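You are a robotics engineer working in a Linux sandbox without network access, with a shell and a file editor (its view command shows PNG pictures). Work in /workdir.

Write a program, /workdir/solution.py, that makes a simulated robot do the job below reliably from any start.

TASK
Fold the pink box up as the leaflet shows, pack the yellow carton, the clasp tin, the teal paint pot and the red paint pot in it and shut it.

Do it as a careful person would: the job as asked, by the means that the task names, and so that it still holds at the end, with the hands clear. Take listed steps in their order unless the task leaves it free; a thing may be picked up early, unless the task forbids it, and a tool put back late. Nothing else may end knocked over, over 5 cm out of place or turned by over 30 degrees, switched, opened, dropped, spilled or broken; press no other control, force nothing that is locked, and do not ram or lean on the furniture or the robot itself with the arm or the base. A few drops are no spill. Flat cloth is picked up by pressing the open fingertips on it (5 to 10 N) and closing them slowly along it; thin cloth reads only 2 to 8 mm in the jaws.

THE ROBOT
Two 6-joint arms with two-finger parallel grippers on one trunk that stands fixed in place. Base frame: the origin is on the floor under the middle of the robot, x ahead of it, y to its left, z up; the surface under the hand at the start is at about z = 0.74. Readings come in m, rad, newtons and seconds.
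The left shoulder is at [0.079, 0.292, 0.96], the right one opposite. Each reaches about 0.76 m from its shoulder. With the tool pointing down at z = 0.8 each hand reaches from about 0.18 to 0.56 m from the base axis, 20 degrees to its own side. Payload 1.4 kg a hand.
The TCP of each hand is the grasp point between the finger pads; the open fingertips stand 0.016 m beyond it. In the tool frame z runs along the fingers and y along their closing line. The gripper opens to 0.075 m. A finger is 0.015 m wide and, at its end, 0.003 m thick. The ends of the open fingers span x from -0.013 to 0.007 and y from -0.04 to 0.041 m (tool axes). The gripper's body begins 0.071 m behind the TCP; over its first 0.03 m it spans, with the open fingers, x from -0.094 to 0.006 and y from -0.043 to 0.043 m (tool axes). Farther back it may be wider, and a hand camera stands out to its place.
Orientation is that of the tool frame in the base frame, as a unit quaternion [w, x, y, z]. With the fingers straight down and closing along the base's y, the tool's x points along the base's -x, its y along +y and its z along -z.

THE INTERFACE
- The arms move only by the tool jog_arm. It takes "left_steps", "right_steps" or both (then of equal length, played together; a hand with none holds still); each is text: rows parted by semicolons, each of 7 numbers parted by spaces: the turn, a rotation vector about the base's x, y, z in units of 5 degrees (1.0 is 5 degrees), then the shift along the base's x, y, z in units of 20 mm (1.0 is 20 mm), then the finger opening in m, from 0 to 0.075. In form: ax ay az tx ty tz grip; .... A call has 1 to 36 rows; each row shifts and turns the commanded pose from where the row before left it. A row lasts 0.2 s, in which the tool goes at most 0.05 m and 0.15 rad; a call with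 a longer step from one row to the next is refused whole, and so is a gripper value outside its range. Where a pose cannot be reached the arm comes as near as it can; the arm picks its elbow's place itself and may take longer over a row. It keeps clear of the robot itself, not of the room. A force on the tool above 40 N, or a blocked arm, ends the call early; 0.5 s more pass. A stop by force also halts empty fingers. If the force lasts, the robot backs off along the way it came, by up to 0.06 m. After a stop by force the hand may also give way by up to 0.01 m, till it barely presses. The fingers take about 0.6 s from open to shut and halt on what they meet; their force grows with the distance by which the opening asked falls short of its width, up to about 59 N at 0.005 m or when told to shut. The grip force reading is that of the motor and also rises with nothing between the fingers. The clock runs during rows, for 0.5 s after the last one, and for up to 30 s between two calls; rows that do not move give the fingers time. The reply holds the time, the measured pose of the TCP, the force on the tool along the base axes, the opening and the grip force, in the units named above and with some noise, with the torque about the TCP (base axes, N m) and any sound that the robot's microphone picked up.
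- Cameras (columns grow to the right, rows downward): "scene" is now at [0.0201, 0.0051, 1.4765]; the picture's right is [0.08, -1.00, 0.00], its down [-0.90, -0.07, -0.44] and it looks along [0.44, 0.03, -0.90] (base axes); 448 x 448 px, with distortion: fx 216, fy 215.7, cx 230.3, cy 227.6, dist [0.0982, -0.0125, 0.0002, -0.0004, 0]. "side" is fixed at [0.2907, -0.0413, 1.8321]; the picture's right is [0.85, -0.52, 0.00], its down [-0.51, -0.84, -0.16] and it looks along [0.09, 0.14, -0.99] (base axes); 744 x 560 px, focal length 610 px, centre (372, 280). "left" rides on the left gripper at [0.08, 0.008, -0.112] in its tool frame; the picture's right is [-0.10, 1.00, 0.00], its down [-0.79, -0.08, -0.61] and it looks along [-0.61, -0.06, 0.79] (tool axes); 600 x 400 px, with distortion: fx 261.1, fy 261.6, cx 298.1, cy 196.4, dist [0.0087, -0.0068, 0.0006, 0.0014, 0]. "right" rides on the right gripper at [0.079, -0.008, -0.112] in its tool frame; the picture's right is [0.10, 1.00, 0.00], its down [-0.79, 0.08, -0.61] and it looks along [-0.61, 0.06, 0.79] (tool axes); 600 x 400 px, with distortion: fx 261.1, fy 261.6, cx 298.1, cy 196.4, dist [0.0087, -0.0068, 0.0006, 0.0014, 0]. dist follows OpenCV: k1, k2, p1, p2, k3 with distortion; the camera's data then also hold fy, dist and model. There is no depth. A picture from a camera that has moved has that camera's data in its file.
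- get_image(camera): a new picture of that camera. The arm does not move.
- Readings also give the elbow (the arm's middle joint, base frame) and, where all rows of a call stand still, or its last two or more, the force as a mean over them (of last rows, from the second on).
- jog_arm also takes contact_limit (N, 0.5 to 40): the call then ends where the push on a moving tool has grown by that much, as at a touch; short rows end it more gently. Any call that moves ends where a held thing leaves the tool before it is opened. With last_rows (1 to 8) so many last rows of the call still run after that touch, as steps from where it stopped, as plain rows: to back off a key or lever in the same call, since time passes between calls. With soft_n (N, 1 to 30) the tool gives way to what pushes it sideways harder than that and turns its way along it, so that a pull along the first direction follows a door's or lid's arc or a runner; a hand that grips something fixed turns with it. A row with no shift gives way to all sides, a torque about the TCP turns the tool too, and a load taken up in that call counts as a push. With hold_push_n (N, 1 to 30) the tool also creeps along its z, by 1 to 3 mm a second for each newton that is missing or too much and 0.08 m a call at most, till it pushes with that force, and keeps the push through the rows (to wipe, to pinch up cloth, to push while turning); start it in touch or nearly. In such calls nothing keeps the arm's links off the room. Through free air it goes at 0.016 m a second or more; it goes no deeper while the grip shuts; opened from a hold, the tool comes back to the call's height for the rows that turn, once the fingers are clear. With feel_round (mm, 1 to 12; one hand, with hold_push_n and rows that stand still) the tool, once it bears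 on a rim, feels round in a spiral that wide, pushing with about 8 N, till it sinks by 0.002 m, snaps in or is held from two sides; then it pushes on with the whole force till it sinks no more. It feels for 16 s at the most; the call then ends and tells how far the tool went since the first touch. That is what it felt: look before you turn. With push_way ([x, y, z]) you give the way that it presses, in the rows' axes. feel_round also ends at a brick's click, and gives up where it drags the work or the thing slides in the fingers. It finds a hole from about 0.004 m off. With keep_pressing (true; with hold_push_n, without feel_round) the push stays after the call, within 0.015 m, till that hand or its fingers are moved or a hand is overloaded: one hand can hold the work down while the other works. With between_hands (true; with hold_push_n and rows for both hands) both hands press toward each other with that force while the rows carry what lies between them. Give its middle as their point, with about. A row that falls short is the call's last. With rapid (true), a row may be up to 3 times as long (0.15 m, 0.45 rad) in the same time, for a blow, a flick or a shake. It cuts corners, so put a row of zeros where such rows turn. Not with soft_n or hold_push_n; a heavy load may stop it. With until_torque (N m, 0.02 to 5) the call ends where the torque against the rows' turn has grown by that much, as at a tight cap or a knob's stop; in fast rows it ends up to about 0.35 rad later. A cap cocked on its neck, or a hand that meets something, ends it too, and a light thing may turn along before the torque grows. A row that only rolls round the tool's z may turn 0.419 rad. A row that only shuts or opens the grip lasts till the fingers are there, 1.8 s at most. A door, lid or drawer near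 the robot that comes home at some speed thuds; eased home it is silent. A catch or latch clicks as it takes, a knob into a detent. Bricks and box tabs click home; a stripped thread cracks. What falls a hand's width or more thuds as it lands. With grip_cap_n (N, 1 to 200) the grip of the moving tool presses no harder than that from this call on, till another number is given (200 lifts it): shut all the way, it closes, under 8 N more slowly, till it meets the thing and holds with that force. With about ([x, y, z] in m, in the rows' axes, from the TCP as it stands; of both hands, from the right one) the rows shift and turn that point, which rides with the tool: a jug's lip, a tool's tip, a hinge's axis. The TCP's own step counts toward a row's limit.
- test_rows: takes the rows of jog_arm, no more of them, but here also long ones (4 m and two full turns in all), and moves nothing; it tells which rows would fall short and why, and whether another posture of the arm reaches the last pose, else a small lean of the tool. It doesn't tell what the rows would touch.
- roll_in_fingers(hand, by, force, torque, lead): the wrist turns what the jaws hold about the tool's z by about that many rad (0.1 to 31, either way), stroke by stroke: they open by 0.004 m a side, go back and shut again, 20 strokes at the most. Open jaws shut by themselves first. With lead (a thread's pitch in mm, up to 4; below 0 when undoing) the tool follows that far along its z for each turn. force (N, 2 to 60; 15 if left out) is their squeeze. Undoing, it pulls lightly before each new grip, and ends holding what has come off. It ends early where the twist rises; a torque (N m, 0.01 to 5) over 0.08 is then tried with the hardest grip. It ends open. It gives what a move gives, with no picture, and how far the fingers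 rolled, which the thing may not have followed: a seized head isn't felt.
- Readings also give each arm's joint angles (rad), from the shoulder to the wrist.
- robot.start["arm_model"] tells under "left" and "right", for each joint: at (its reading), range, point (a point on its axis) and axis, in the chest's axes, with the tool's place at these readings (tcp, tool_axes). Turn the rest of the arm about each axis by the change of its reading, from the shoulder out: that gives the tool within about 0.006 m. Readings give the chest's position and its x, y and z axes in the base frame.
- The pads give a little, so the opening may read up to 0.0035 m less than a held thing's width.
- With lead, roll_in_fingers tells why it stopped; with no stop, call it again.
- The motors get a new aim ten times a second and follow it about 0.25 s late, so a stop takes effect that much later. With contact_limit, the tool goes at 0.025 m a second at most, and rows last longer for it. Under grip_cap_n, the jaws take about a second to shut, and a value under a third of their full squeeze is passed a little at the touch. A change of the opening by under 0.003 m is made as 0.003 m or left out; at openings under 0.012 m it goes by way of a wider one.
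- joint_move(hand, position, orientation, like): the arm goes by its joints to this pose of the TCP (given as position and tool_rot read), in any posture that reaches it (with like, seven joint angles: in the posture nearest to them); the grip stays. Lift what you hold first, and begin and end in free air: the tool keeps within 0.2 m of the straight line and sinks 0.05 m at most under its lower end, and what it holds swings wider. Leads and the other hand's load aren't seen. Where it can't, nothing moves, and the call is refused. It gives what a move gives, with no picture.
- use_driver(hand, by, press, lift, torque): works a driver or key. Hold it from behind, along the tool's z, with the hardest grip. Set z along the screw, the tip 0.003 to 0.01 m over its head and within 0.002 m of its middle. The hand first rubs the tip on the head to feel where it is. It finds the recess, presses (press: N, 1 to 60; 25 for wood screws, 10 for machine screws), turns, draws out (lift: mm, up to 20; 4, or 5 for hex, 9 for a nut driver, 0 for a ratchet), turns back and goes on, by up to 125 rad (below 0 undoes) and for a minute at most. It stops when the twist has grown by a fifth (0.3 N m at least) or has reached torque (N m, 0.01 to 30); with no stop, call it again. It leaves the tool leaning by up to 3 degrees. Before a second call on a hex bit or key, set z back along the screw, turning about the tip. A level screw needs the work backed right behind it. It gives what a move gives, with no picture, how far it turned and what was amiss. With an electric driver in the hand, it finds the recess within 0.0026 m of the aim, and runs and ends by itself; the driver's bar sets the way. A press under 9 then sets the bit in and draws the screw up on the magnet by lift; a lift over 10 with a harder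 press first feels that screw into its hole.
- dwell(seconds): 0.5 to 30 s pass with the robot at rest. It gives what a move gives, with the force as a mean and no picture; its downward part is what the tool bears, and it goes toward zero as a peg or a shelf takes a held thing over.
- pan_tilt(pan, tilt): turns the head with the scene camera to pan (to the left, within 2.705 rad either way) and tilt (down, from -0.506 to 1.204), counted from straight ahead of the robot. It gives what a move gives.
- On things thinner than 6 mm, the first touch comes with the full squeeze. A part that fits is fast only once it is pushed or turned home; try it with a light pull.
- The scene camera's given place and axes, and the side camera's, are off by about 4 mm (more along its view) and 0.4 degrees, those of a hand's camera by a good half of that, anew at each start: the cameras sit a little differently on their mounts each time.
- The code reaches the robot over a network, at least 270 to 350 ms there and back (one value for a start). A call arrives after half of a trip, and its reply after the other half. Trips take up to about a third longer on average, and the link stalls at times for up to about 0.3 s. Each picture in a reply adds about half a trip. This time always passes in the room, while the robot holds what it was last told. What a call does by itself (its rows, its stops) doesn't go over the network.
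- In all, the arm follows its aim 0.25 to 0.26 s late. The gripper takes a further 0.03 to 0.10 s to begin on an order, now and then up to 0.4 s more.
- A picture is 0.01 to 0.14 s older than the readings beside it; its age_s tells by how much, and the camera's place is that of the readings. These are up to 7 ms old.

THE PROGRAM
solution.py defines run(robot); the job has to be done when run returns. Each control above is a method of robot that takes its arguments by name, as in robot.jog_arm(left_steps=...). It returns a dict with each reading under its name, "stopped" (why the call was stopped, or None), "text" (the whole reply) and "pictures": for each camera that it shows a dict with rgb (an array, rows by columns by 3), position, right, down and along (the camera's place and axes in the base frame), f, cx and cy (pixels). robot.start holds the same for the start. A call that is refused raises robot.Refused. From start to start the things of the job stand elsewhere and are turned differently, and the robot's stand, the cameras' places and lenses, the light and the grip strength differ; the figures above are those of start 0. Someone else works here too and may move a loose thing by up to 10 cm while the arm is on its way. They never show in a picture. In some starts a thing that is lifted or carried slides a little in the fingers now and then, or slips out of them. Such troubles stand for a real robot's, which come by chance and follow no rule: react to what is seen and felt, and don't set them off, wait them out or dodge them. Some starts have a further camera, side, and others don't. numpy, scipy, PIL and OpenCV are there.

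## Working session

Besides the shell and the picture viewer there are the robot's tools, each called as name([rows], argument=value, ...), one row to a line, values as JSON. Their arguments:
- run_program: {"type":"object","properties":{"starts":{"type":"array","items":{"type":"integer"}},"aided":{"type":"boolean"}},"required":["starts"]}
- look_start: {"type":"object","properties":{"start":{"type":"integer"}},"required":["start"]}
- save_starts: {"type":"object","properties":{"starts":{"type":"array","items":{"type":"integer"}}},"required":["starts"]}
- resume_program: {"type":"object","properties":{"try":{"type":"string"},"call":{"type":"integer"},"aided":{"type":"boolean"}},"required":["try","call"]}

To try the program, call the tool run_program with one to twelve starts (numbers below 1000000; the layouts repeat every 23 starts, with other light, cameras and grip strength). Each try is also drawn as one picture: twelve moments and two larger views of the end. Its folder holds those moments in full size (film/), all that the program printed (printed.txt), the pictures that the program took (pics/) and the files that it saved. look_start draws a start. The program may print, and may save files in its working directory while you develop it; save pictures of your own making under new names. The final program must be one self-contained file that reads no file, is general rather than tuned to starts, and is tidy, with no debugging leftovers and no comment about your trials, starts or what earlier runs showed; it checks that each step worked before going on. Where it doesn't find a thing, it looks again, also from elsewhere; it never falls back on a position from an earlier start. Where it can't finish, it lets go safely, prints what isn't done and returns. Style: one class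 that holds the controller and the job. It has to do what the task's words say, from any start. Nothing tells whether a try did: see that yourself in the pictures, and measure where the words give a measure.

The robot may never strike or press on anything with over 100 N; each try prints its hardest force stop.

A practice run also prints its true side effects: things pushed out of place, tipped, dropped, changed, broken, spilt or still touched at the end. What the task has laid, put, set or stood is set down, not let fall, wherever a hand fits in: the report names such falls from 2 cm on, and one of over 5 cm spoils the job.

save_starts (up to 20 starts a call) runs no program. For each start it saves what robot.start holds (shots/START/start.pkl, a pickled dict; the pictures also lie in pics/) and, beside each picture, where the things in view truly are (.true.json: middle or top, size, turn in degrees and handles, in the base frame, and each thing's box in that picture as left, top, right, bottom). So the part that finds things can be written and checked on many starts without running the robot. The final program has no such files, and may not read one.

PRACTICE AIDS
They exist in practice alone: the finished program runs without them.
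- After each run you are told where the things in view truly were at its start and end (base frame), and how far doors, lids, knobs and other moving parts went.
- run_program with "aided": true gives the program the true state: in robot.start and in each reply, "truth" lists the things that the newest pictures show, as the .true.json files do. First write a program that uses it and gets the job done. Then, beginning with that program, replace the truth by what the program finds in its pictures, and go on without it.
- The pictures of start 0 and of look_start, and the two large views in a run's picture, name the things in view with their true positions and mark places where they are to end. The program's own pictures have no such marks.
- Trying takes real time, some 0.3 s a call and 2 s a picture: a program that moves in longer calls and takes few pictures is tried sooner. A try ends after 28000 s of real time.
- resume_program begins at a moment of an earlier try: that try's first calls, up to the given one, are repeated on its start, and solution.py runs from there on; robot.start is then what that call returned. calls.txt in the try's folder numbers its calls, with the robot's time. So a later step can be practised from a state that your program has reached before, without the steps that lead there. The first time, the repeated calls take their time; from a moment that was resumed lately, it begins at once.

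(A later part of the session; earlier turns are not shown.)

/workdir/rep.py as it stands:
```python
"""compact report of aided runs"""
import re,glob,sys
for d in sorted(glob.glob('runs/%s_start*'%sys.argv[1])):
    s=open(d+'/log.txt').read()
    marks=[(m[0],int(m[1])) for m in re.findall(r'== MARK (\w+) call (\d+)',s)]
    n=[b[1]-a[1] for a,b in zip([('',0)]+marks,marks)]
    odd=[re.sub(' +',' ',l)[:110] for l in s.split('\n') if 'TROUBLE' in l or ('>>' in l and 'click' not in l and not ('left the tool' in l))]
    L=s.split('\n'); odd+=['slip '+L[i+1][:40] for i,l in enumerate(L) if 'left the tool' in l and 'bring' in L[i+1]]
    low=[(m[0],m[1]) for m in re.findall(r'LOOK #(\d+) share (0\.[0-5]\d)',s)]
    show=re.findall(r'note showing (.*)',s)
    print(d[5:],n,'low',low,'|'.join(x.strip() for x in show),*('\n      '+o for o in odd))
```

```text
truly, at the start (base frame, m): pink box middle [0.414, -0.018, 0.741], turned -88.0 degrees; yellow carton middle [0.413, -0.213, 0.753], turned -147.0 degrees; pink box inside top [0.415, -0.018, 0.743], turned -88.0 degrees; clasp tin middle [0.691, -0.198, 0.751], turned -95.0 degrees; teal paint pot middle [0.573, 0.161, 0.756], turned 174.0 degrees; red paint pot middle [0.39, 0.242, 0.756], turned -135.0 degrees; pink box right front ear middle [0.32, -0.13, 0.741], turned to -0.0 degrees (shut 90.0, open 0.0); pink box right side middle [0.417, -0.127, 0.741], turned to 0.0 degrees (shut 90.0, open 0.0); pink box left front ear middle [0.314, 0.088, 0.741], turned to -0.0 degrees (shut 90.0, open 0.0); pink box left side middle [0.411, 0.091, 0.741], turned to 0.0 degrees (shut 90.0, open 0.0); pink box front wall middle [0.319, -0.021, 0.741], turned to -0.0 degrees (shut 90.0, open 0.0); pink box right back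 ear middle [0.511, -0.124, 0.741], turned to 0.0 degrees (shut 90.0, open 0.0); pink box wall top middle [0.294, -0.022, 0.741], turned to -0.0 degrees (shut 90.0, open 0.0); pink box inner wall middle [0.268, -0.023, 0.741], turned to -0.0 degrees (shut 90.0, open 0.0); pink box back wall middle [0.508, -0.016, 0.741], turned to -0.0 degrees (shut 90.0, open 0.0); pink box left back ear middle [0.504, 0.093, 0.741], turned to 0.0 degrees (shut 90.0, open 0.0)
truly, at the end (base frame, m): pink box middle [0.397, 0.062, 0.741], turned -180.0 degrees; yellow carton middle [0.374, 0.043, 0.756], turned -179.0 degrees; pink box inside top [0.397, 0.06, 0.743], turned -180.0 degrees; clasp tin middle [0.444, 0.042, 0.754], turned -21.0 degrees; teal paint pot middle [0.431, 0.092, 0.759], turned 99.0 degrees; red paint pot middle [0.366, 0.092, 0.759], turned 150.0 degrees; pink box wall top middle [0.397, 0.13, 0.787], turned to 81.5 degrees (shut 90.0, open 0.0); green clay dish middle [0.34, 0.426, 0.751], turned -90.0 degrees; pink box front wall middle [0.397, 0.134, 0.764], turned to 89.4 degrees (shut 90.0, open 0.0); pink box inner wall middle [0.397, 0.127, 0.765], turned to 97.5 degrees (shut 90.0, open 0.0); pink box lid flap middle [0.397, 0.122, 0.762], turned to 84.8 degrees (shut 90.0, open 0.0); pink box right side middle [0.31, 0.062, 0.764], turned to 89.6 degrees (shut 90.0, open 0.0); pink box right lid wing middle [0.318, 0.057, 0.767], turned to 99.7 degrees (shut 90.0, open 0.0); pink box lid middle [0.397, 0.055, 0.784], turned to 94.9 degrees (shut 90.0, open 0.0); price tag middle [0.425, 0.47, 0.765], turned -90.0 degrees; pink box left front ear middle [0.455, 0.13, 0.764], turned to 89.6 degrees (shut 90.0, open 0.0)
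truly, parts that move: pink box right front ear turns from 90 (shut) to 0 (open) degrees: -0 at the start, -27.9 to 149.1 on the way, 89.6 at the end; pink box right side turns from 90 (shut) to 0 (open) degrees: 0 at the start, 0 to 146.5 on the way, 89.6 at the end; pink box left front ear turns from 90 (shut) to 0 (open) degrees: -0 at the start, -20 to 151.3 on the way, 89.6 at the end; pink box left side turns from 90 (shut) to 0 (open) degrees: 0 at the start, 0 to 143.3 on the way, 89.9 at the end; pink box front wall turns from 90 (shut) to 0 (open) degrees: -0 at the start, -0 to 90.7 on the way, 89.4 at the end; pink box right back ear turns from 90 (shut) to 0 (open) degrees: 0 at the start, -27.9 to 164.3 on the way, 89.4 at the end; pink box wall top turns from 90 (shut) to 0 (open) degrees: -0 at the start, -0 to 98.4 on the way, 81.5 at the end; pink box inner wall turns from 90 (shut) to 0 (open) degrees: -0 at the start, -0 to 107.8 on the way, 97.5 at the end
survey#47 clear_the_way#79 lay_blank#88 fold_sides#137 fold_ears#187 fold_front#230 fold_wings#307 fold_flap#336 pack_all#434 close#460 t925

start 157: the program ran to its end; ended at 890 s after 468 calls; force stops 0; side effects: none; picture: runs/097_start157/film.png
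truly, at the start (base frame, m): pink box middle [0.346, 0.019, 0.741], turned -67.0 degrees; yellow carton middle [0.33, -0.341, 0.753], turned 138.0 degrees; pink box inside top [0.348, 0.02, 0.743], turned -67.0 degrees; clasp tin middle [0.259, -0.2, 0.751], turned -175.0 degrees; teal paint pot middle [0.304, 0.242, 0.756], turned 37.0 degrees; red paint pot middle [0.416, 0.271, 0.756], turned 64.0 degrees; pink box left back ear middle [0.391, 0.156, 0.741], turned to 0.0 degrees (shut 90.0, open 0.0); pink box left side middle [0.304, 0.12, 0.741], turned to 0.0 degrees (shut 90.0, open 0.0); stepped side panel middle [0.45, 0.382, 0.854], turned -90.0 degrees; pink box left lid wing middle [0.48, 0.182, 0.741], turned to 0.0 degrees (shut 90.0, open 0.0); pink box wall top middle [0.235, -0.027, 0.741], turned to -0.0 degrees (shut 90.0, open 0.0); pink box front wall middle [0.259, -0.017, 0.741], turned to -0.0 degrees (shut 90.0, open 0.0); pink box inner wall middle [0.212, -0.037, 0.741], turned to 0.0 degrees (shut 90.0, open 0.0); pink box right front ear middle [0.299, -0.119, 0.741], turned to -0.0 degrees (shut 90.0, open 0.0); pink box back wall middle [0.433, 0.056, 0.741], turned to -0.0 degrees (shut 90.0, open 0.0); pink box left front ear middle [0.215, 0.083, 0.741], turned to -0.0 degrees (shut 90.0, open 0.0)
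truly, at the end (base frame, m): pink box middle [0.403, 0.04, 0.741], turned -180.0 degrees; yellow carton middle [0.375, 0.021, 0.756], turned -180.0 degrees; pink box inside top [0.403, 0.039, 0.743], turned -180.0 degrees; clasp tin middle [0.442, 0.023, 0.754], turned 111.0 degrees; teal paint pot middle [0.436, 0.069, 0.759], turned 8.0 degrees; red paint pot middle [0.37, 0.071, 0.759], turned -25.0 degrees; green clay dish middle [0.24, 0.376, 0.751], turned -90.0 degrees; stepped side panel middle [0.45, 0.382, 0.854], turned -90.0 degrees; price tag middle [0.325, 0.42, 0.765], turned -90.0 degrees; card holder middle [0.325, 0.42, 0.747], turned -90.0 degrees; pink box right front ear middle [0.344, 0.108, 0.764], turned to 89.6 degrees (shut 90.0, open 0.0); pink clay dish middle [0.24, 0.464, 0.751], turned -90.0 degrees; stepped side panel middle [0.45, 0.458, 0.854], turned -90.0 degrees; pink box wall top middle [0.402, 0.109, 0.787], turned to 81.9 degrees (shut 90.0, open 0.0); pink box front wall middle [0.402, 0.112, 0.764], turned to 89.4 degrees (shut 90.0, open 0.0); pink box inner wall middle [0.402, 0.105, 0.765], turned to 97.1 degrees (shut 90.0, open 0.0)
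truly, parts that move: pink box left back ear turns from 90 (shut) to 0 (open) degrees: 0 at the start, -26.6 to 163.8 on the way, 89.4 at the end; pink box left side turns from 90 (shut) to 0 (open) degrees: 0 at the start, 0 to 146 on the way, 90.4 at the end; pink box left lid wing turns from 90 (shut) to 0 (open) degrees: 0 at the start, -0.1 to 172 on the way, 99.3 at the end; pink box wall top turns from 90 (shut) to 0 (open) degrees: -0 at the start, -0 to 98.1 on the way, 81.9 at the end; pink box front wall turns from 90 (shut) to 0 (open) degrees: -0 at the start, -0 to 90.7 on the way, 89.4 at the end; pink box inner wall turns from 90 (shut) to 0 (open) degrees: 0 at the start, 0 to 109.3 on the way, 97.1 at the end; pink box right front ear turns from 90 (shut) to 0 (open) degrees: -0 at the start, -45 to 151.9 on the way, 89.6 at the end; pink box back wall turns from 90 (shut) to 0 (open) degrees: -0 at the start, -0 to 90.6 on the way, 87.4 at the end
survey#44 clear_the_way#58 lay_blank#76 fold_sides#129 fold_ears#182 fold_front#227 fold_wings#312 fold_flap#342 pack_all#430 close#460 t890

start 158: the program ran to its end; ended at 1022 s after 526 calls; force stops 0; side effects: none; picture: runs/097_start158/film.png
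truly, at the start (base frame, m): pink box middle [0.438, -0.089, 0.741], turned -101.0 degrees; yellow carton middle [0.438, -0.274, 0.753], turned -158.0 degrees; pink box inside top [0.44, -0.089, 0.743], turned -101.0 degrees; clasp tin middle [0.557, -0.315, 0.751], turned -36.0 degrees; teal paint pot middle [0.574, 0.114, 0.756], turned 104.0 degrees; red paint pot middle [0.61, 0.053, 0.756], turned 150.0 degrees; pink box right front ear middle [0.323, -0.178, 0.741], turned to -0.0 degrees (shut 90.0, open 0.0); pink box right side middle [0.418, -0.196, 0.741], turned to 0.0 degrees (shut 90.0, open 0.0); green clay dish middle [0.34, 0.376, 0.751], turned -90.0 degrees; pink clay dish middle [0.34, 0.464, 0.751], turned -90.0 degrees; pink box front wall middle [0.345, -0.071, 0.741], turned to -0.0 degrees (shut 90.0, open 0.0); pink box wall top middle [0.32, -0.066, 0.741], turned to -0.0 degrees (shut 90.0, open 0.0); price tag middle [0.425, 0.42, 0.765], turned -90.0 degrees; pink box inner wall middle [0.295, -0.061, 0.741], turned to 0.0 degrees (shut 90.0, open 0.0); card holder middle [0.425, 0.42, 0.747], turned -90.0 degrees; pink box right back ear middle [0.51, -0.213, 0.741], turned to 0.0 degrees (shut 90.0, open 0.0)
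truly, at the end (base frame, m): pink box middle [0.399, 0.035, 0.741], turned 180.0 degrees; yellow carton middle [0.373, 0.015, 0.756], turned 179.0 degrees; pink box inside top [0.399, 0.033, 0.743], turned 180.0 degrees; clasp tin middle [0.442, 0.016, 0.754], turned -37.0 degrees; teal paint pot middle [0.432, 0.066, 0.759], turned 29.0 degrees; red paint pot middle [0.37, 0.067, 0.759], turned 91.0 degrees; green clay dish middle [0.34, 0.376, 0.751], turned -90.0 degrees; pink box right front ear middle [0.341, 0.103, 0.764], turned to 89.6 degrees (shut 90.0, open 0.0); pink box wall top middle [0.399, 0.103, 0.787], turned to 81.0 degrees (shut 90.0, open 0.0); pink clay dish middle [0.34, 0.464, 0.751], turned -90.0 degrees; price tag middle [0.425, 0.42, 0.765], turned -90.0 degrees; pink box front wall middle [0.399, 0.107, 0.764], turned to 89.4 degrees (shut 90.0, open 0.0); pink box inner wall middle [0.399, 0.099, 0.765], turned to 98.0 degrees (shut 90.0, open 0.0); pink box lid flap middle [0.399, 0.095, 0.762], turned to 84.2 degrees (shut 90.0, open 0.0); card holder middle [0.425, 0.42, 0.747], turned -90.0 degrees; pink box right side middle [0.313, 0.035, 0.764], turned to 90.0 degrees (shut 90.0, open 0.0)
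truly, parts that move: pink box right front ear turns from 90 (shut) to 0 (open) degrees: -0 at the start, -68.7 to 151.5 on the way, 89.6 at the end; pink box right side turns from 90 (shut) to 0 (open) degrees: 0 at the start, 0 to 157.9 on the way, 90 at the end; pink box front wall turns from 90 (shut) to 0 (open) degrees: -0 at the start, -0 to 90.7 on the way, 89.4 at the end; pink box wall top turns from 90 (shut) to 0 (open) degrees: -0 at the start, -0 to 98.2 on the way, 81 at the end; pink box inner wall turns from 90 (shut) to 0 (open) degrees: 0 at the start, 0 to 109.3 on the way, 98 at the end; pink box right back ear turns from 90 (shut) to 0 (open) degrees: 0 at the start, -68.7 to 165.7 on the way, 89.4 at the end; pink box left front ear turns from 90 (shut) to 0 (open) degrees: -0 at the start, -21.9 to 150 on the way, 89.6 at the end; pink box left side turns from 90 (shut) to 0 (open) degrees: 0 at the start, -0.1 to 144.1 on the way, 90 at the end
survey#44 clear_the_way#112 lay_blank#121 fold_sides#184 fold_ears#240 fold_front#287 fold_wings#369 fold_flap#398 pack_all#490 close#518 t1021

start 159: the program ran to its end; ended at 952 s after 504 calls; force stops 0; side effects: none; picture: runs/097_start159/film.png
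truly, at the start (base frame, m): pink box middle [0.36, -0.1, 0.741], turned -54.0 degrees; yellow carton middle [0.644, -0.253, 0.753], turned 62.0 degrees; pink box inside top [0.361, -0.099, 0.743], turned -54.0 degrees; clasp tin middle [0.316, -0.311, 0.751], turned 44.0 degrees; teal paint pot middle [0.26, 0.159, 0.756], turned -152.0 degrees; red paint pot middle [0.509, 0.193, 0.756], turned 75.0 degrees; pink box left back ear middle [0.371, 0.043, 0.741], turned to 0.0 degrees (shut 90.0, open 0.0); pink box right front ear middle [0.346, -0.246, 0.741], turned to -0.0 degrees (shut 90.0, open 0.0); pink box front wall middle [0.284, -0.156, 0.741], turned to -0.0 degrees (shut 90.0, open 0.0); pink box right side middle [0.425, -0.189, 0.741], turned to 0.0 degrees (shut 90.0, open 0.0); pink box wall top middle [0.263, -0.171, 0.741], turned to -0.0 degrees (shut 90.0, open 0.0); pink box left side middle [0.296, -0.012, 0.741], turned to 0.0 degrees (shut 90.0, open 0.0); pink box inner wall middle [0.243, -0.187, 0.741], turned to -0.0 degrees (shut 90.0, open 0.0); pink box left lid wing middle [0.452, 0.089, 0.741], turned to 0.0 degrees (shut 90.0, open 0.0); pink box right back ear middle [0.5, -0.133, 0.741], turned to 0.0 degrees (shut 90.0, open 0.0); pink box back wall middle [0.436, -0.045, 0.741], turned to -0.0 degrees (shut 90.0, open 0.0)
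truly, at the end (base frame, m): pink box middle [0.402, 0.034, 0.741], turned 180.0 degrees; yellow carton middle [0.375, 0.015, 0.756], turned 0.0 degrees; pink box inside top [0.402, 0.032, 0.743], turned 180.0 degrees; teal paint pot middle [0.432, 0.067, 0.759], turned -167.0 degrees; red paint pot middle [0.371, 0.068, 0.759], turned 1.0 degrees; green clay dish middle [0.29, 0.376, 0.751], turned -90.0 degrees; price tag middle [0.375, 0.42, 0.765], turned -90.0 degrees; pink box right front ear middle [0.344, 0.103, 0.764], turned to 89.6 degrees (shut 90.0, open 0.0); pink box wall top middle [0.402, 0.103, 0.787], turned to 81.6 degrees (shut 90.0, open 0.0); pink clay dish middle [0.29, 0.464, 0.751], turned -90.0 degrees; stepped side panel middle [0.5, 0.382, 0.854], turned -90.0 degrees; card holder middle [0.375, 0.42, 0.747], turned -90.0 degrees; pink box front wall middle [0.402, 0.106, 0.764], turned to 89.4 degrees (shut 90.0, open 0.0); pink box inner wall middle [0.402, 0.099, 0.765], turned to 97.4 degrees (shut 90.0, open 0.0); pink box lid flap middle [0.402, 0.094, 0.764], turned to 85.0 degrees (shut 90.0, open 0.0); pink box right side middle [0.315, 0.034, 0.764], turned to 89.6 degrees (shut 90.0, open 0.0)
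truly, parts that move: pink box left back ear turns from 90 (shut) to 0 (open) degrees: 0 at the start, -11.5 to 167.3 on the way, 89.4 at the end; pink box right front ear turns from 90 (shut) to 0 (open) degrees: -0 at the start, -40.9 to 148.3 on the way, 89.6 at the end; pink box front wall turns from 90 (shut) to 0 (open) degrees: -0 at the start, -0 to 90.7 on the way, 89.4 at the end; pink box right side turns from 90 (shut) to 0 (open) degrees: 0 at the start, 0 to 149.9 on the way, 89.6 at the end; pink box wall top turns from 90 (shut) to 0 (open) degrees: -0 at the start, -0 to 98.3 on the way, 81.6 at the end; pink box left side turns from 90 (shut) to 0 (open) degrees: 0 at the start, 0 to 141.2 on the way, 90.1 at the end; pink box inner wall turns from 90 (shut) to 0 (open) degrees: -0 at the start, -0 to 110.1 on the way, 97.4 at the end; pink box left lid wing turns from 90 (shut) to 0 (open) degrees: 0 at the start, -0.1 to 172 on the way, 100 at the end
survey#46 clear_the_way#76 lay_blank#94 fold_sides#146 fold_ears#201 fold_front#251 fold_wings#337 fold_flap#376 pack_all#464 close#496 t952

start 160: the program ran to its end; ended at 930 s after 481 calls; force stops 0; side effects: none; picture: runs/097_start160/film.png
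truly, at the start (base frame, m): pink box middle [0.387, -0.064, 0.741], turned -96.0 degrees; yellow carton middle [0.344, -0.337, 0.753], turned 98.0 degrees; pink box inside top [0.389, -0.064, 0.743], turned -96.0 degrees; clasp tin middle [0.594, -0.331, 0.751], turned -149.0 degrees; teal paint pot middle [0.314, 0.225, 0.756], turned -138.0 degrees; red paint pot middle [0.442, 0.177, 0.756], turned 129.0 degrees; pink box left front ear middle [0.301, 0.054, 0.741], turned to -0.0 degrees (shut 90.0, open 0.0); pink box right side middle [0.376, -0.172, 0.741], turned to 0.0 degrees (shut 90.0, open 0.0); pink box right front ear middle [0.28, -0.163, 0.741], turned to -0.0 degrees (shut 90.0, open 0.0); pink box left side middle [0.398, 0.045, 0.741], turned to 0.0 degrees (shut 90.0, open 0.0); pink box front wall middle [0.293, -0.054, 0.741], turned to -0.0 degrees (shut 90.0, open 0.0); pink box wall top middle [0.267, -0.052, 0.741], turned to -0.0 degrees (shut 90.0, open 0.0); pink box inner wall middle [0.242, -0.05, 0.741], turned to 0.0 degrees (shut 90.0, open 0.0); pink box right back ear middle [0.47, -0.181, 0.741], turned to 0.0 degrees (shut 90.0, open 0.0); pink box left back ear middle [0.491, 0.036, 0.741], turned to 0.0 degrees (shut 90.0, open 0.0); pink box back wall middle [0.481, -0.073, 0.741], turned to -0.0 degrees (shut 90.0, open 0.0)
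truly, at the end (base frame, m): pink box middle [0.406, 0.029, 0.741], turned -180.0 degrees; yellow carton middle [0.382, 0.009, 0.756], turned -179.0 degrees; pink box inside top [0.406, 0.027, 0.743], turned -180.0 degrees; clasp tin middle [0.449, 0.008, 0.754], turned -149.0 degrees; teal paint pot middle [0.438, 0.057, 0.759], turned 178.0 degrees; red paint pot middle [0.375, 0.057, 0.759], turned 53.0 degrees; green clay dish middle [0.29, 0.326, 0.751], turned -90.0 degrees; price tag middle [0.375, 0.37, 0.765], turned -90.0 degrees; pink clay dish middle [0.29, 0.414, 0.751], turned -90.0 degrees; card holder middle [0.375, 0.37, 0.747], turned -90.0 degrees; stepped side panel middle [0.5, 0.332, 0.854], turned -90.0 degrees; pink box right front ear middle [0.347, 0.097, 0.764], turned to 89.6 degrees (shut 90.0, open 0.0); pink box wall top middle [0.406, 0.097, 0.787], turned to 81.7 degrees (shut 90.0, open 0.0); stepped side panel middle [0.5, 0.408, 0.854], turned -90.0 degrees; pink box front wall middle [0.406, 0.1, 0.764], turned to 89.4 degrees (shut 90.0, open 0.0); pink box inner wall middle [0.406, 0.093, 0.765], turned to 97.3 degrees (shut 90.0, open 0.0)
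truly, parts that move: pink box left front ear turns from 90 (shut) to 0 (open) degrees: -0 at the start, -20.9 to 155.4 on the way, 89.6 at the end; pink box right side turns from 90 (shut) to 0 (open) degrees: 0 at the start, 0 to 146.5 on the way, 89.5 at the end; pink box right front ear turns from 90 (shut) to 0 (open) degrees: -0 at the start, -27.9 to 139 on the way, 89.6 at the end; pink box left side turns from 90 (shut) to 0 (open) degrees: 0 at the start, -0.1 to 144 on the way, 89.9 at the end; pink box front wall turns from 90 (shut) to 0 (open) degrees: -0 at the start, -0 to 90.8 on the way, 89.4 at the end; pink box wall top turns from 90 (shut) to 0 (open) degrees: -0 at the start, -0 to 98.3 on the way, 81.7 at the end; pink box inner wall turns from 90 (shut) to 0 (open) degrees: 0 at the start, 0 to 108.7 on the way, 97.3 at the end; pink box right back ear turns from 90 (shut) to 0 (open) degrees: 0 at the start, -27.9 to 165.6 on the way, 89.4 at the end
survey#44 clear_the_way#78 lay_blank#87 fold_sides#139 fold_ears#195 fold_front#246 fold_wings#327 fold_flap#360 pack_all#444 close#472 t930

start 161: the program ran to its end; ended at 970 s after 499 calls; force stops 0; side effects: none; picture: runs/097_start161/film.png
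truly, at the start (base frame, m): pink box middle [0.428, 0.017, 0.741], turned -59.0 degrees; yellow carton middle [0.317, -0.244, 0.753], turned -25.0 degrees; pink box inside top [0.429, 0.018, 0.743], turned -59.0 degrees; clasp tin middle [0.495, -0.202, 0.751], turned -50.0 degrees; teal paint pot middle [0.39, 0.206, 0.756], turned -142.0 degrees; red paint pot middle [0.271, 0.267, 0.756], turned 106.0 degrees; pink box inner wall middle [0.303, -0.058, 0.741], turned to 0.0 degrees (shut 90.0, open 0.0); pink box wall top middle [0.325, -0.045, 0.741], turned to -0.0 degrees (shut 90.0, open 0.0); pink box right front ear middle [0.401, -0.126, 0.741], turned to -0.0 degrees (shut 90.0, open 0.0); pink box front wall middle [0.347, -0.032, 0.741], turned to -0.0 degrees (shut 90.0, open 0.0); pink box right side middle [0.484, -0.077, 0.741], turned to 0.0 degrees (shut 90.0, open 0.0); pink box left front ear middle [0.289, 0.061, 0.741], turned to -0.0 degrees (shut 90.0, open 0.0); pink box left side middle [0.372, 0.111, 0.741], turned to 0.0 degrees (shut 90.0, open 0.0); pink box left back ear middle [0.453, 0.158, 0.741], turned to 0.0 degrees (shut 90.0, open 0.0); pink box right back ear middle [0.564, -0.029, 0.741], turned to 0.0 degrees (shut 90.0, open 0.0); pink box back wall middle [0.509, 0.065, 0.741], turned to -0.0 degrees (shut 90.0, open 0.0)
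truly, at the end (base frame, m): pink box middle [0.397, 0.064, 0.741], turned -180.0 degrees; yellow carton middle [0.37, 0.048, 0.756], turned 1.0 degrees; pink box inside top [0.397, 0.062, 0.743], turned -180.0 degrees; clasp tin middle [0.441, 0.044, 0.754], turned -64.0 degrees; teal paint pot middle [0.428, 0.098, 0.759], turned 130.0 degrees; red paint pot middle [0.365, 0.094, 0.759], turned 77.0 degrees; green clay dish middle [0.29, 0.426, 0.751], turned -90.0 degrees; pink box wall top middle [0.397, 0.132, 0.787], turned to 81.7 degrees (shut 90.0, open 0.0); pink box front wall middle [0.397, 0.135, 0.764], turned to 89.4 degrees (shut 90.0, open 0.0); pink box inner wall middle [0.397, 0.128, 0.765], turned to 97.3 degrees (shut 90.0, open 0.0); pink box lid flap middle [0.397, 0.124, 0.764], turned to 85.4 degrees (shut 90.0, open 0.0); pink box right side middle [0.31, 0.063, 0.764], turned to 89.5 degrees (shut 90.0, open 0.0); pink box right lid wing middle [0.318, 0.059, 0.768], turned to 100.7 degrees (shut 90.0, open 0.0); stepped side panel middle [0.5, 0.432, 0.854], turned -90.0 degrees; card holder middle [0.375, 0.47, 0.747], turned -90.0 degrees; pink clay dish middle [0.29, 0.514, 0.751], turned -90.0 degrees
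truly, parts that move: pink box inner wall turns from 90 (shut) to 0 (open) degrees: 0 at the start, 0 to 108.8 on the way, 97.3 at the end; pink box wall top turns from 90 (shut) to 0 (open) degrees: -0 at the start, -0 to 98.3 on the way, 81.7 at the end; pink box right front ear turns from 90 (shut) to 0 (open) degrees: -0 at the start, -36.3 to 147.8 on the way, 89.6 at the end; pink box front wall turns from 90 (shut) to 0 (open) degrees: -0 at the start, -0 to 90.7 on the way, 89.4 at the end; pink box right side turns from 90 (shut) to 0 (open) degrees: 0 at the start, 0 to 148.7 on the way, 89.5 at the end; pink box left front ear turns from 90 (shut) to 0 (open) degrees: -0 at the start, -26.1 to 153 on the way, 89.6 at the end; pink box left side turns from 90 (shut) to 0 (open) degrees: 0 at the start, 0 to 145.7 on the way, 90.1 at the end; pink box left back ear turns from 90 (shut) to 0 (open) degrees: 0 at the start, -26 to 165.5 on the way, 89.5 at the end
survey#44 clear_the_way#90 lay_blank#108 fold_sides#160 fold_ears#215 fold_front#260 fold_wings#344 fold_flap#377 pack_all#464 close#491 t970

start 162: the program ran to its end; ended at 992 s after 543 calls; force stops 0; side effects: none; picture: runs/097_start162/film.png
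truly, at the start (base frame, m): pink box middle [0.461, 0.035, 0.741], turned -91.0 degrees; yellow carton middle [0.366, -0.161, 0.753], turned -152.0 degrees; pink box inside top [0.462, 0.035, 0.743], turned -91.0 degrees; clasp tin middle [0.68, -0.177, 0.751], turned 92.0 degrees; teal paint pot middle [0.405, 0.264, 0.756], turned -136.0 degrees; red paint pot middle [0.564, 0.198, 0.756], turned 179.0 degrees; pink box right front ear middle [0.361, -0.072, 0.741], turned to -0.0 degrees (shut 90.0, open 0.0); pink box inner wall middle [0.315, 0.039, 0.741], turned to 0.0 degrees (shut 90.0, open 0.0); pink box wall top middle [0.341, 0.038, 0.741], turned to -0.0 degrees (shut 90.0, open 0.0); pink box right side middle [0.458, -0.074, 0.741], turned to 0.0 degrees (shut 90.0, open 0.0); pink box left front ear middle [0.367, 0.146, 0.741], turned to -0.0 degrees (shut 90.0, open 0.0); pink box front wall middle [0.367, 0.037, 0.741], turned to -0.0 degrees (shut 90.0, open 0.0); pink box left side middle [0.464, 0.144, 0.741], turned to 0.0 degrees (shut 90.0, open 0.0); pink box right back ear middle [0.552, -0.076, 0.741], turned to 0.0 degrees (shut 90.0, open 0.0); pink box back wall middle [0.555, 0.032, 0.741], turned to -0.0 degrees (shut 90.0, open 0.0); pink box left back ear middle [0.557, 0.141, 0.741], turned to 0.0 degrees (shut 90.0, open 0.0)
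truly, at the end (base frame, m): pink box middle [0.399, 0.107, 0.741], turned 179.0 degrees; pink box inside top [0.399, 0.105, 0.743], turned 179.0 degrees; clasp tin middle [0.444, 0.085, 0.754], turned 77.0 degrees; teal paint pot middle [0.437, 0.136, 0.759], turned 133.0 degrees; red paint pot middle [0.371, 0.139, 0.759], turned 101.0 degrees; pink box right front ear middle [0.342, 0.176, 0.764], turned to 89.6 degrees (shut 90.0, open 0.0); pink box wall top middle [0.4, 0.175, 0.787], turned to 81.8 degrees (shut 90.0, open 0.0); pink box right side middle [0.312, 0.108, 0.764], turned to 89.6 degrees (shut 90.0, open 0.0); pink box front wall middle [0.4, 0.179, 0.764], turned to 89.4 degrees (shut 90.0, open 0.0); pink box right lid wing middle [0.32, 0.103, 0.767], turned to 99.4 degrees (shut 90.0, open 0.0); pink box inner wall middle [0.4, 0.172, 0.765], turned to 97.2 degrees (shut 90.0, open 0.0); pink box lid flap middle [0.4, 0.167, 0.763], turned to 84.8 degrees (shut 90.0, open 0.0); pink box lid middle [0.399, 0.1, 0.784], turned to 94.8 degrees (shut 90.0, open 0.0); pink box left front ear middle [0.458, 0.174, 0.764], turned to 89.6 degrees (shut 90.0, open 0.0); green clay dish middle [0.34, 0.476, 0.751], turned -90.0 degrees; pink box right back ear middle [0.337, 0.039, 0.764], turned to 89.5 degrees (shut 90.0, open 0.0)
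truly, parts that move: pink box right front ear turns from 90 (shut) to 0 (open) degrees: -0 at the start, -36.7 to 153.9 on the way, 89.6 at the end; pink box inner wall turns from 90 (shut) to 0 (open) degrees: 0 at the start, 0 to 108.1 on the way, 97.2 at the end; pink box wall top turns from 90 (shut) to 0 (open) degrees: -0 at the start, -0 to 98.5 on the way, 81.8 at the end; pink box right side turns from 90 (shut) to 0 (open) degrees: 0 at the start, 0 to 148.9 on the way, 89.6 at the end; pink box left front ear turns from 90 (shut) to 0 (open) degrees: -0 at the start, -59.3 to 150.6 on the way, 89.6 at the end; pink box front wall turns from 90 (shut) to 0 (open) degrees: -0 at the start, -0 to 90.7 on the way, 89.4 at the end; pink box left side turns from 90 (shut) to 0 (open) degrees: 0 at the start, -0.1 to 155.1 on the way, 90.3 at the end; pink box right back ear turns from 90 (shut) to 0 (open) degrees: 0 at the start, -36.7 to 163.6 on the way, 89.5 at the end
survey#48 clear_the_way#103 lay_blank#121 fold_sides#182 fold_ears#237 fold_front#283 fold_wings#368 fold_flap#402 pack_all#509 close#535 t992

start 163: the program ran to its end; ended at 984 s after 556 calls; force stops 0; side effects: none; picture: runs/097_start163/film.png
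truly, at the start (base frame, m): pink box middle [0.422, -0.108, 0.741], turned -71.0 degrees; yellow carton middle [0.358, -0.302, 0.753], turned 151.0 degrees; pink box inside top [0.423, -0.108, 0.743], turned -71.0 degrees; clasp tin middle [0.526, -0.367, 0.751], turned -172.0 degrees; teal paint pot middle [0.354, 0.064, 0.756], turned 128.0 degrees; red paint pot middle [0.516, 0.096, 0.756], turned -149.0 degrees; pink clay dish middle [0.29, 0.414, 0.751], turned -90.0 degrees; price tag middle [0.375, 0.37, 0.765], turned -90.0 degrees; green clay dish middle [0.29, 0.326, 0.751], turned -90.0 degrees; pink box right front ear middle [0.365, -0.242, 0.741], turned to -0.0 degrees (shut 90.0, open 0.0); card holder middle [0.375, 0.37, 0.747], turned -90.0 degrees; green cat key ring middle [0.28, 0.537, 0.773], turned -90.0 degrees; pink box inner wall middle [0.284, -0.155, 0.741], turned to 0.0 degrees (shut 90.0, open 0.0); blue bear key ring middle [0.34, 0.537, 0.773], turned -90.0 degrees; pink box wall top middle [0.308, -0.147, 0.741], turned to -0.0 degrees (shut 90.0, open 0.0); stepped side panel middle [0.5, 0.408, 0.854], turned -90.0 degrees
truly, at the end (base frame, m): pink box middle [0.399, 0.033, 0.741], turned -180.0 degrees; yellow carton middle [0.372, 0.015, 0.756], turned 180.0 degrees; pink box inside top [0.399, 0.031, 0.743], turned -180.0 degrees; clasp tin middle [0.441, 0.012, 0.754], turned -157.0 degrees; teal paint pot middle [0.432, 0.066, 0.759], turned 113.0 degrees; red paint pot middle [0.368, 0.065, 0.759], turned 153.0 degrees; green clay dish middle [0.29, 0.326, 0.751], turned -90.0 degrees; price tag middle [0.375, 0.37, 0.765], turned -90.0 degrees; pink clay dish middle [0.29, 0.414, 0.751], turned -90.0 degrees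; card holder middle [0.375, 0.37, 0.747], turned -90.0 degrees; stepped side panel middle [0.5, 0.332, 0.854], turned -90.0 degrees; pink box right front ear middle [0.341, 0.101, 0.764], turned to 89.6 degrees (shut 90.0, open 0.0); pink box wall top middle [0.399, 0.101, 0.787], turned to 81.4 degrees (shut 90.0, open 0.0); stepped side panel middle [0.5, 0.408, 0.854], turned -90.0 degrees; pink box front wall middle [0.399, 0.104, 0.764], turned to 89.4 degrees (shut 90.0, open 0.0); pink box inner wall middle [0.399, 0.097, 0.765], turned to 97.6 degrees (shut 90.0, open 0.0)
truly, parts that move: pink box right front ear turns from 90 (shut) to 0 (open) degrees: -0 at the start, -43.2 to 153.2 on the way, 89.6 at the end; pink box inner wall turns from 90 (shut) to 0 (open) degrees: 0 at the start, 0 to 109 on the way, 97.6 at the end; pink box wall top turns from 90 (shut) to 0 (open) degrees: -0 at the start, -0 to 98.2 on the way, 81.4 at the end; pink box front wall turns from 90 (shut) to 0 (open) degrees: -0 at the start, -0 to 90.8 on the way, 89.4 at the end; pink box left side turns from 90 (shut) to 0 (open) degrees: 0 at the start, 0 to 145.9 on the way, 89.7 at the end; pink box left back ear turns from 90 (shut) to 0 (open) degrees: 0 at the start, -25.9 to 164.3 on the way, 89.5 at the end; pink box left front ear turns from 90 (shut) to 0 (open) degrees: -0 at the start, -25.9 to 150.5 on the way, 89.6 at the end; pink box left lid wing turns from 90 (shut) to 0 (open) degrees: 0 at the start, -0.1 to 172 on the way, 99.9 at the end
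survey#68 clear_the_way#127 lay_blank#145 fold_sides#196 fold_ears#248 fold_front#299 fold_wings#382 fold_flap#418 pack_all#517 close#548 t984

start 164: the program ran to its end; ended at 925 s after 474 calls; force stops 0; side effects: none; picture: runs/097_start164/film.png
truly, at the start (base frame, m): pink box middle [0.363, 0.11, 0.741], turned -77.0 degrees; yellow carton middle [0.327, -0.183, 0.753], turned -67.0 degrees; pink box inside top [0.365, 0.11, 0.743], turned -77.0 degrees; clasp tin middle [0.424, -0.08, 0.751], turned -44.0 degrees; teal paint pot middle [0.538, 0.335, 0.756], turned -155.0 degrees; red paint pot middle [0.379, 0.368, 0.756], turned 161.0 degrees; pink box right front ear middle [0.293, -0.018, 0.741], turned to -0.0 degrees (shut 90.0, open 0.0); pink box left side middle [0.339, 0.216, 0.741], turned to 0.0 degrees (shut 90.0, open 0.0); pink box left front ear middle [0.245, 0.195, 0.741], turned to -0.0 degrees (shut 90.0, open 0.0); pink box left back ear middle [0.431, 0.236, 0.741], turned to 0.0 degrees (shut 90.0, open 0.0); pink box right side middle [0.387, 0.003, 0.741], turned to 0.0 degrees (shut 90.0, open 0.0); pink box wall top middle [0.246, 0.083, 0.741], turned to -0.0 degrees (shut 90.0, open 0.0); pink box inner wall middle [0.221, 0.078, 0.741], turned to -0.0 degrees (shut 90.0, open 0.0); pink box front wall middle [0.271, 0.089, 0.741], turned to -0.0 degrees (shut 90.0, open 0.0); pink box back wall middle [0.455, 0.13, 0.741], turned to -0.0 degrees (shut 90.0, open 0.0); pink box left lid wing middle [0.523, 0.247, 0.741], turned to 0.0 degrees (shut 90.0, open 0.0)
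truly, at the end (base frame, m): pink box middle [0.404, 0.103, 0.741], turned -180.0 degrees; yellow carton middle [0.377, 0.086, 0.756], turned 180.0 degrees; pink box inside top [0.404, 0.101, 0.743], turned -180.0 degrees; clasp tin middle [0.448, 0.084, 0.754], turned -74.0 degrees; teal paint pot middle [0.439, 0.133, 0.759], turned 116.0 degrees; red paint pot middle [0.375, 0.136, 0.759], turned 57.0 degrees; pink box right front ear middle [0.346, 0.171, 0.764], turned to 89.6 degrees (shut 90.0, open 0.0); pink box wall top middle [0.404, 0.172, 0.787], turned to 81.3 degrees (shut 90.0, open 0.0); pink box front wall middle [0.404, 0.175, 0.764], turned to 89.4 degrees (shut 90.0, open 0.0); pink box right lid wing middle [0.325, 0.1, 0.769], turned to 99.5 degrees (shut 90.0, open 0.0); pink box right side middle [0.317, 0.103, 0.764], turned to 89.1 degrees (shut 90.0, open 0.0); pink box inner wall middle [0.404, 0.168, 0.765], turned to 97.7 degrees (shut 90.0, open 0.0); pink box lid flap middle [0.404, 0.164, 0.766], turned to 89.0 degrees (shut 90.0, open 0.0); pink box lid middle [0.404, 0.098, 0.786], turned to 91.1 degrees (shut 90.0, open 0.0); green clay dish middle [0.29, 0.476, 0.751], turned -90.0 degrees; pink box left front ear middle [0.462, 0.172, 0.764], turned to 89.6 degrees (shut 90.0, open 0.0)
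truly, parts that move: pink box right front ear turns from 90 (shut) to 0 (open) degrees: -0 at the start, -28.1 to 151.2 on the way, 89.6 at the end; pink box left side turns from 90 (shut) to 0 (open) degrees: 0 at the start, 0 to 144.7 on the way, 89.4 at the end; pink box left front ear turns from 90 (shut) to 0 (open) degrees: -0 at the start, -23.4 to 150.9 on the way, 89.6 at the end; pink box left back ear turns from 90 (shut) to 0 (open) degrees: 0 at the start, -23.3 to 161 on the way, 89.5 at the end; pink box right side turns from 90 (shut) to 0 (open) degrees: 0 at the start, -0.1 to 146.9 on the way, 89.1 at the end; pink box wall top turns from 90 (shut) to 0 (open) degrees: -0 at the start, -0 to 97.8 on the way, 81.3 at the end; pink box inner wall turns from 90 (shut) to 0 (open) degrees: -0 at the start, -0 to 108.3 on the way, 97.7 at the end; pink box front wall turns from 90 (shut) to 0 (open) degrees: -0 at the start, -0 to 90.7 on the way, 89.4 at the end
survey#44 clear_the_way#80 lay_blank#90 fold_sides#142 fold_ears#193 fold_front#244 fold_wings#324 fold_flap#355 pack_all#438 close#466 t925
```

```bash
cd /workdir; python rep.py 097; ls runs | tail -15; ls runs/097_start159
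```

```text
097_start153 [46, 28, 9, 64, 52, 47, 79, 30, 86, 30] low [] 0.64 0.58 0.78 0.41|0.29 0.46 0.20 0.18
097_start154 [44, 61, 64, 54, 56, 44, 86, 34, 85, 28] low [('142', '0.19')] 0.56 0.52 0.77 0.47|0.34 0.51 0.22 0.19 
       >> #118 stopped in row 4 (left hand): the force on the tool passed its limit at 40 N (the readings are from a
097_start155 [66, 67, 11, 69, 52, 48, 80, 31, 94, 27] low [] 0.72 0.69 0.77 0.50|0.35 0.41 0.24 0.21
097_start156 [47, 32, 9, 49, 50, 43, 77, 29, 98, 26] low [] 0.51 0.54 0.75 0.36|0.33 0.50 0.21 0.18
097_start157 [44, 14, 18, 53, 53, 45, 85, 30, 88, 30] low [] 0.57 0.54 0.75 0.44|0.35 0.52 0.22 0.19
097_start158 [44, 68, 9, 63, 56, 47, 82, 29, 92, 28] low [] 0.61 0.59 0.75 0.42|0.36 0.40 0.23 0.19 
      slip #87 t155 bring<put<put_aside STOP r tip 
097_start159 [46, 30, 18, 52, 55, 50, 86, 39, 88, 32] low [] 0.64 0.60 0.78 0.44|0.38 0.41 0.23 0.20
097_start160 [44, 34, 9, 52, 56, 51, 81, 33, 84, 28] low [] 0.51 0.51 0.73 0.39|0.36 0.41 0.23 0.19 
       >> #149 right hand out of reach, approached as far as the arm can: row 2 (row 2: the arm would meet the robot 
       >> #210 right hand out of reach, approached as far as the arm can: row 10 (row 10: the arm would meet the oth
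097_start161 [44, 46, 18, 52, 55, 45, 84, 33, 87, 27] low [] 0.60 0.58 0.75 0.42|0.35 0.43 0.22 0.19
097_start162 [48, 55, 18, 61, 55, 46, 85, 34, 107, 26] low [] 0.52 0.50 0.78 0.36|0.29 0.44 0.19 0.17
097_start163 [68, 59, 18, 51, 52, 51, 83, 36, 99, 31] low [] 0.59 0.57 0.77 0.45|0.36 0.41 0.24 0.20
097_start164 [44, 36, 10, 52, 51, 51, 80, 31, 83, 28] low [] 0.61 0.60 0.76 0.52|0.32 0.52 0.22 0.20
096_start151
096_start152
096_start92
097_start153
097_start154
097_start155
097_start156
097_start157
097_start158
097_start159
097_start160
097_start161
097_start162
097_start163
097_start164
calls.txt
film
film.png
log.txt
pics
printed.txt
shot_004.pkl
shot_007.pkl
shot_009.pkl
shot_011.pkl
shot_013.pkl
shot_015.pkl
shot_017.pkl
shot_019.pkl
shot_021.pkl
shot_025.pkl
shot_027.pkl
shot_029.pkl
shot_032.pkl
shot_034.pkl
shot_036.pkl
shot_038.pkl
shot_040.pkl
shot_044.pkl
shot_049.pkl
shot_052.pkl
shot_063.pkl
shot_066.pkl
shot_085.pkl
shot_093.pkl
shot_114.pkl
shot_145.pkl
shot_200.pkl
shot_216.pkl
shot_269.pkl
shot_281.pkl
shot_310.pkl
shot_336.pkl
shot_353.pkl
shot_375.pkl
shot_380.pkl
shot_384.pkl
shot_387.pkl
shot_389.pkl
shot_401.pkl
shot_403.pkl
shot_406.pkl
shot_419.pkl
shot_424.pkl
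shot_428.pkl
shot_441.pkl
shot_445.pkl
shot_449.pkl
shot_463.pkl
shot_495.pkl
solution.py
```

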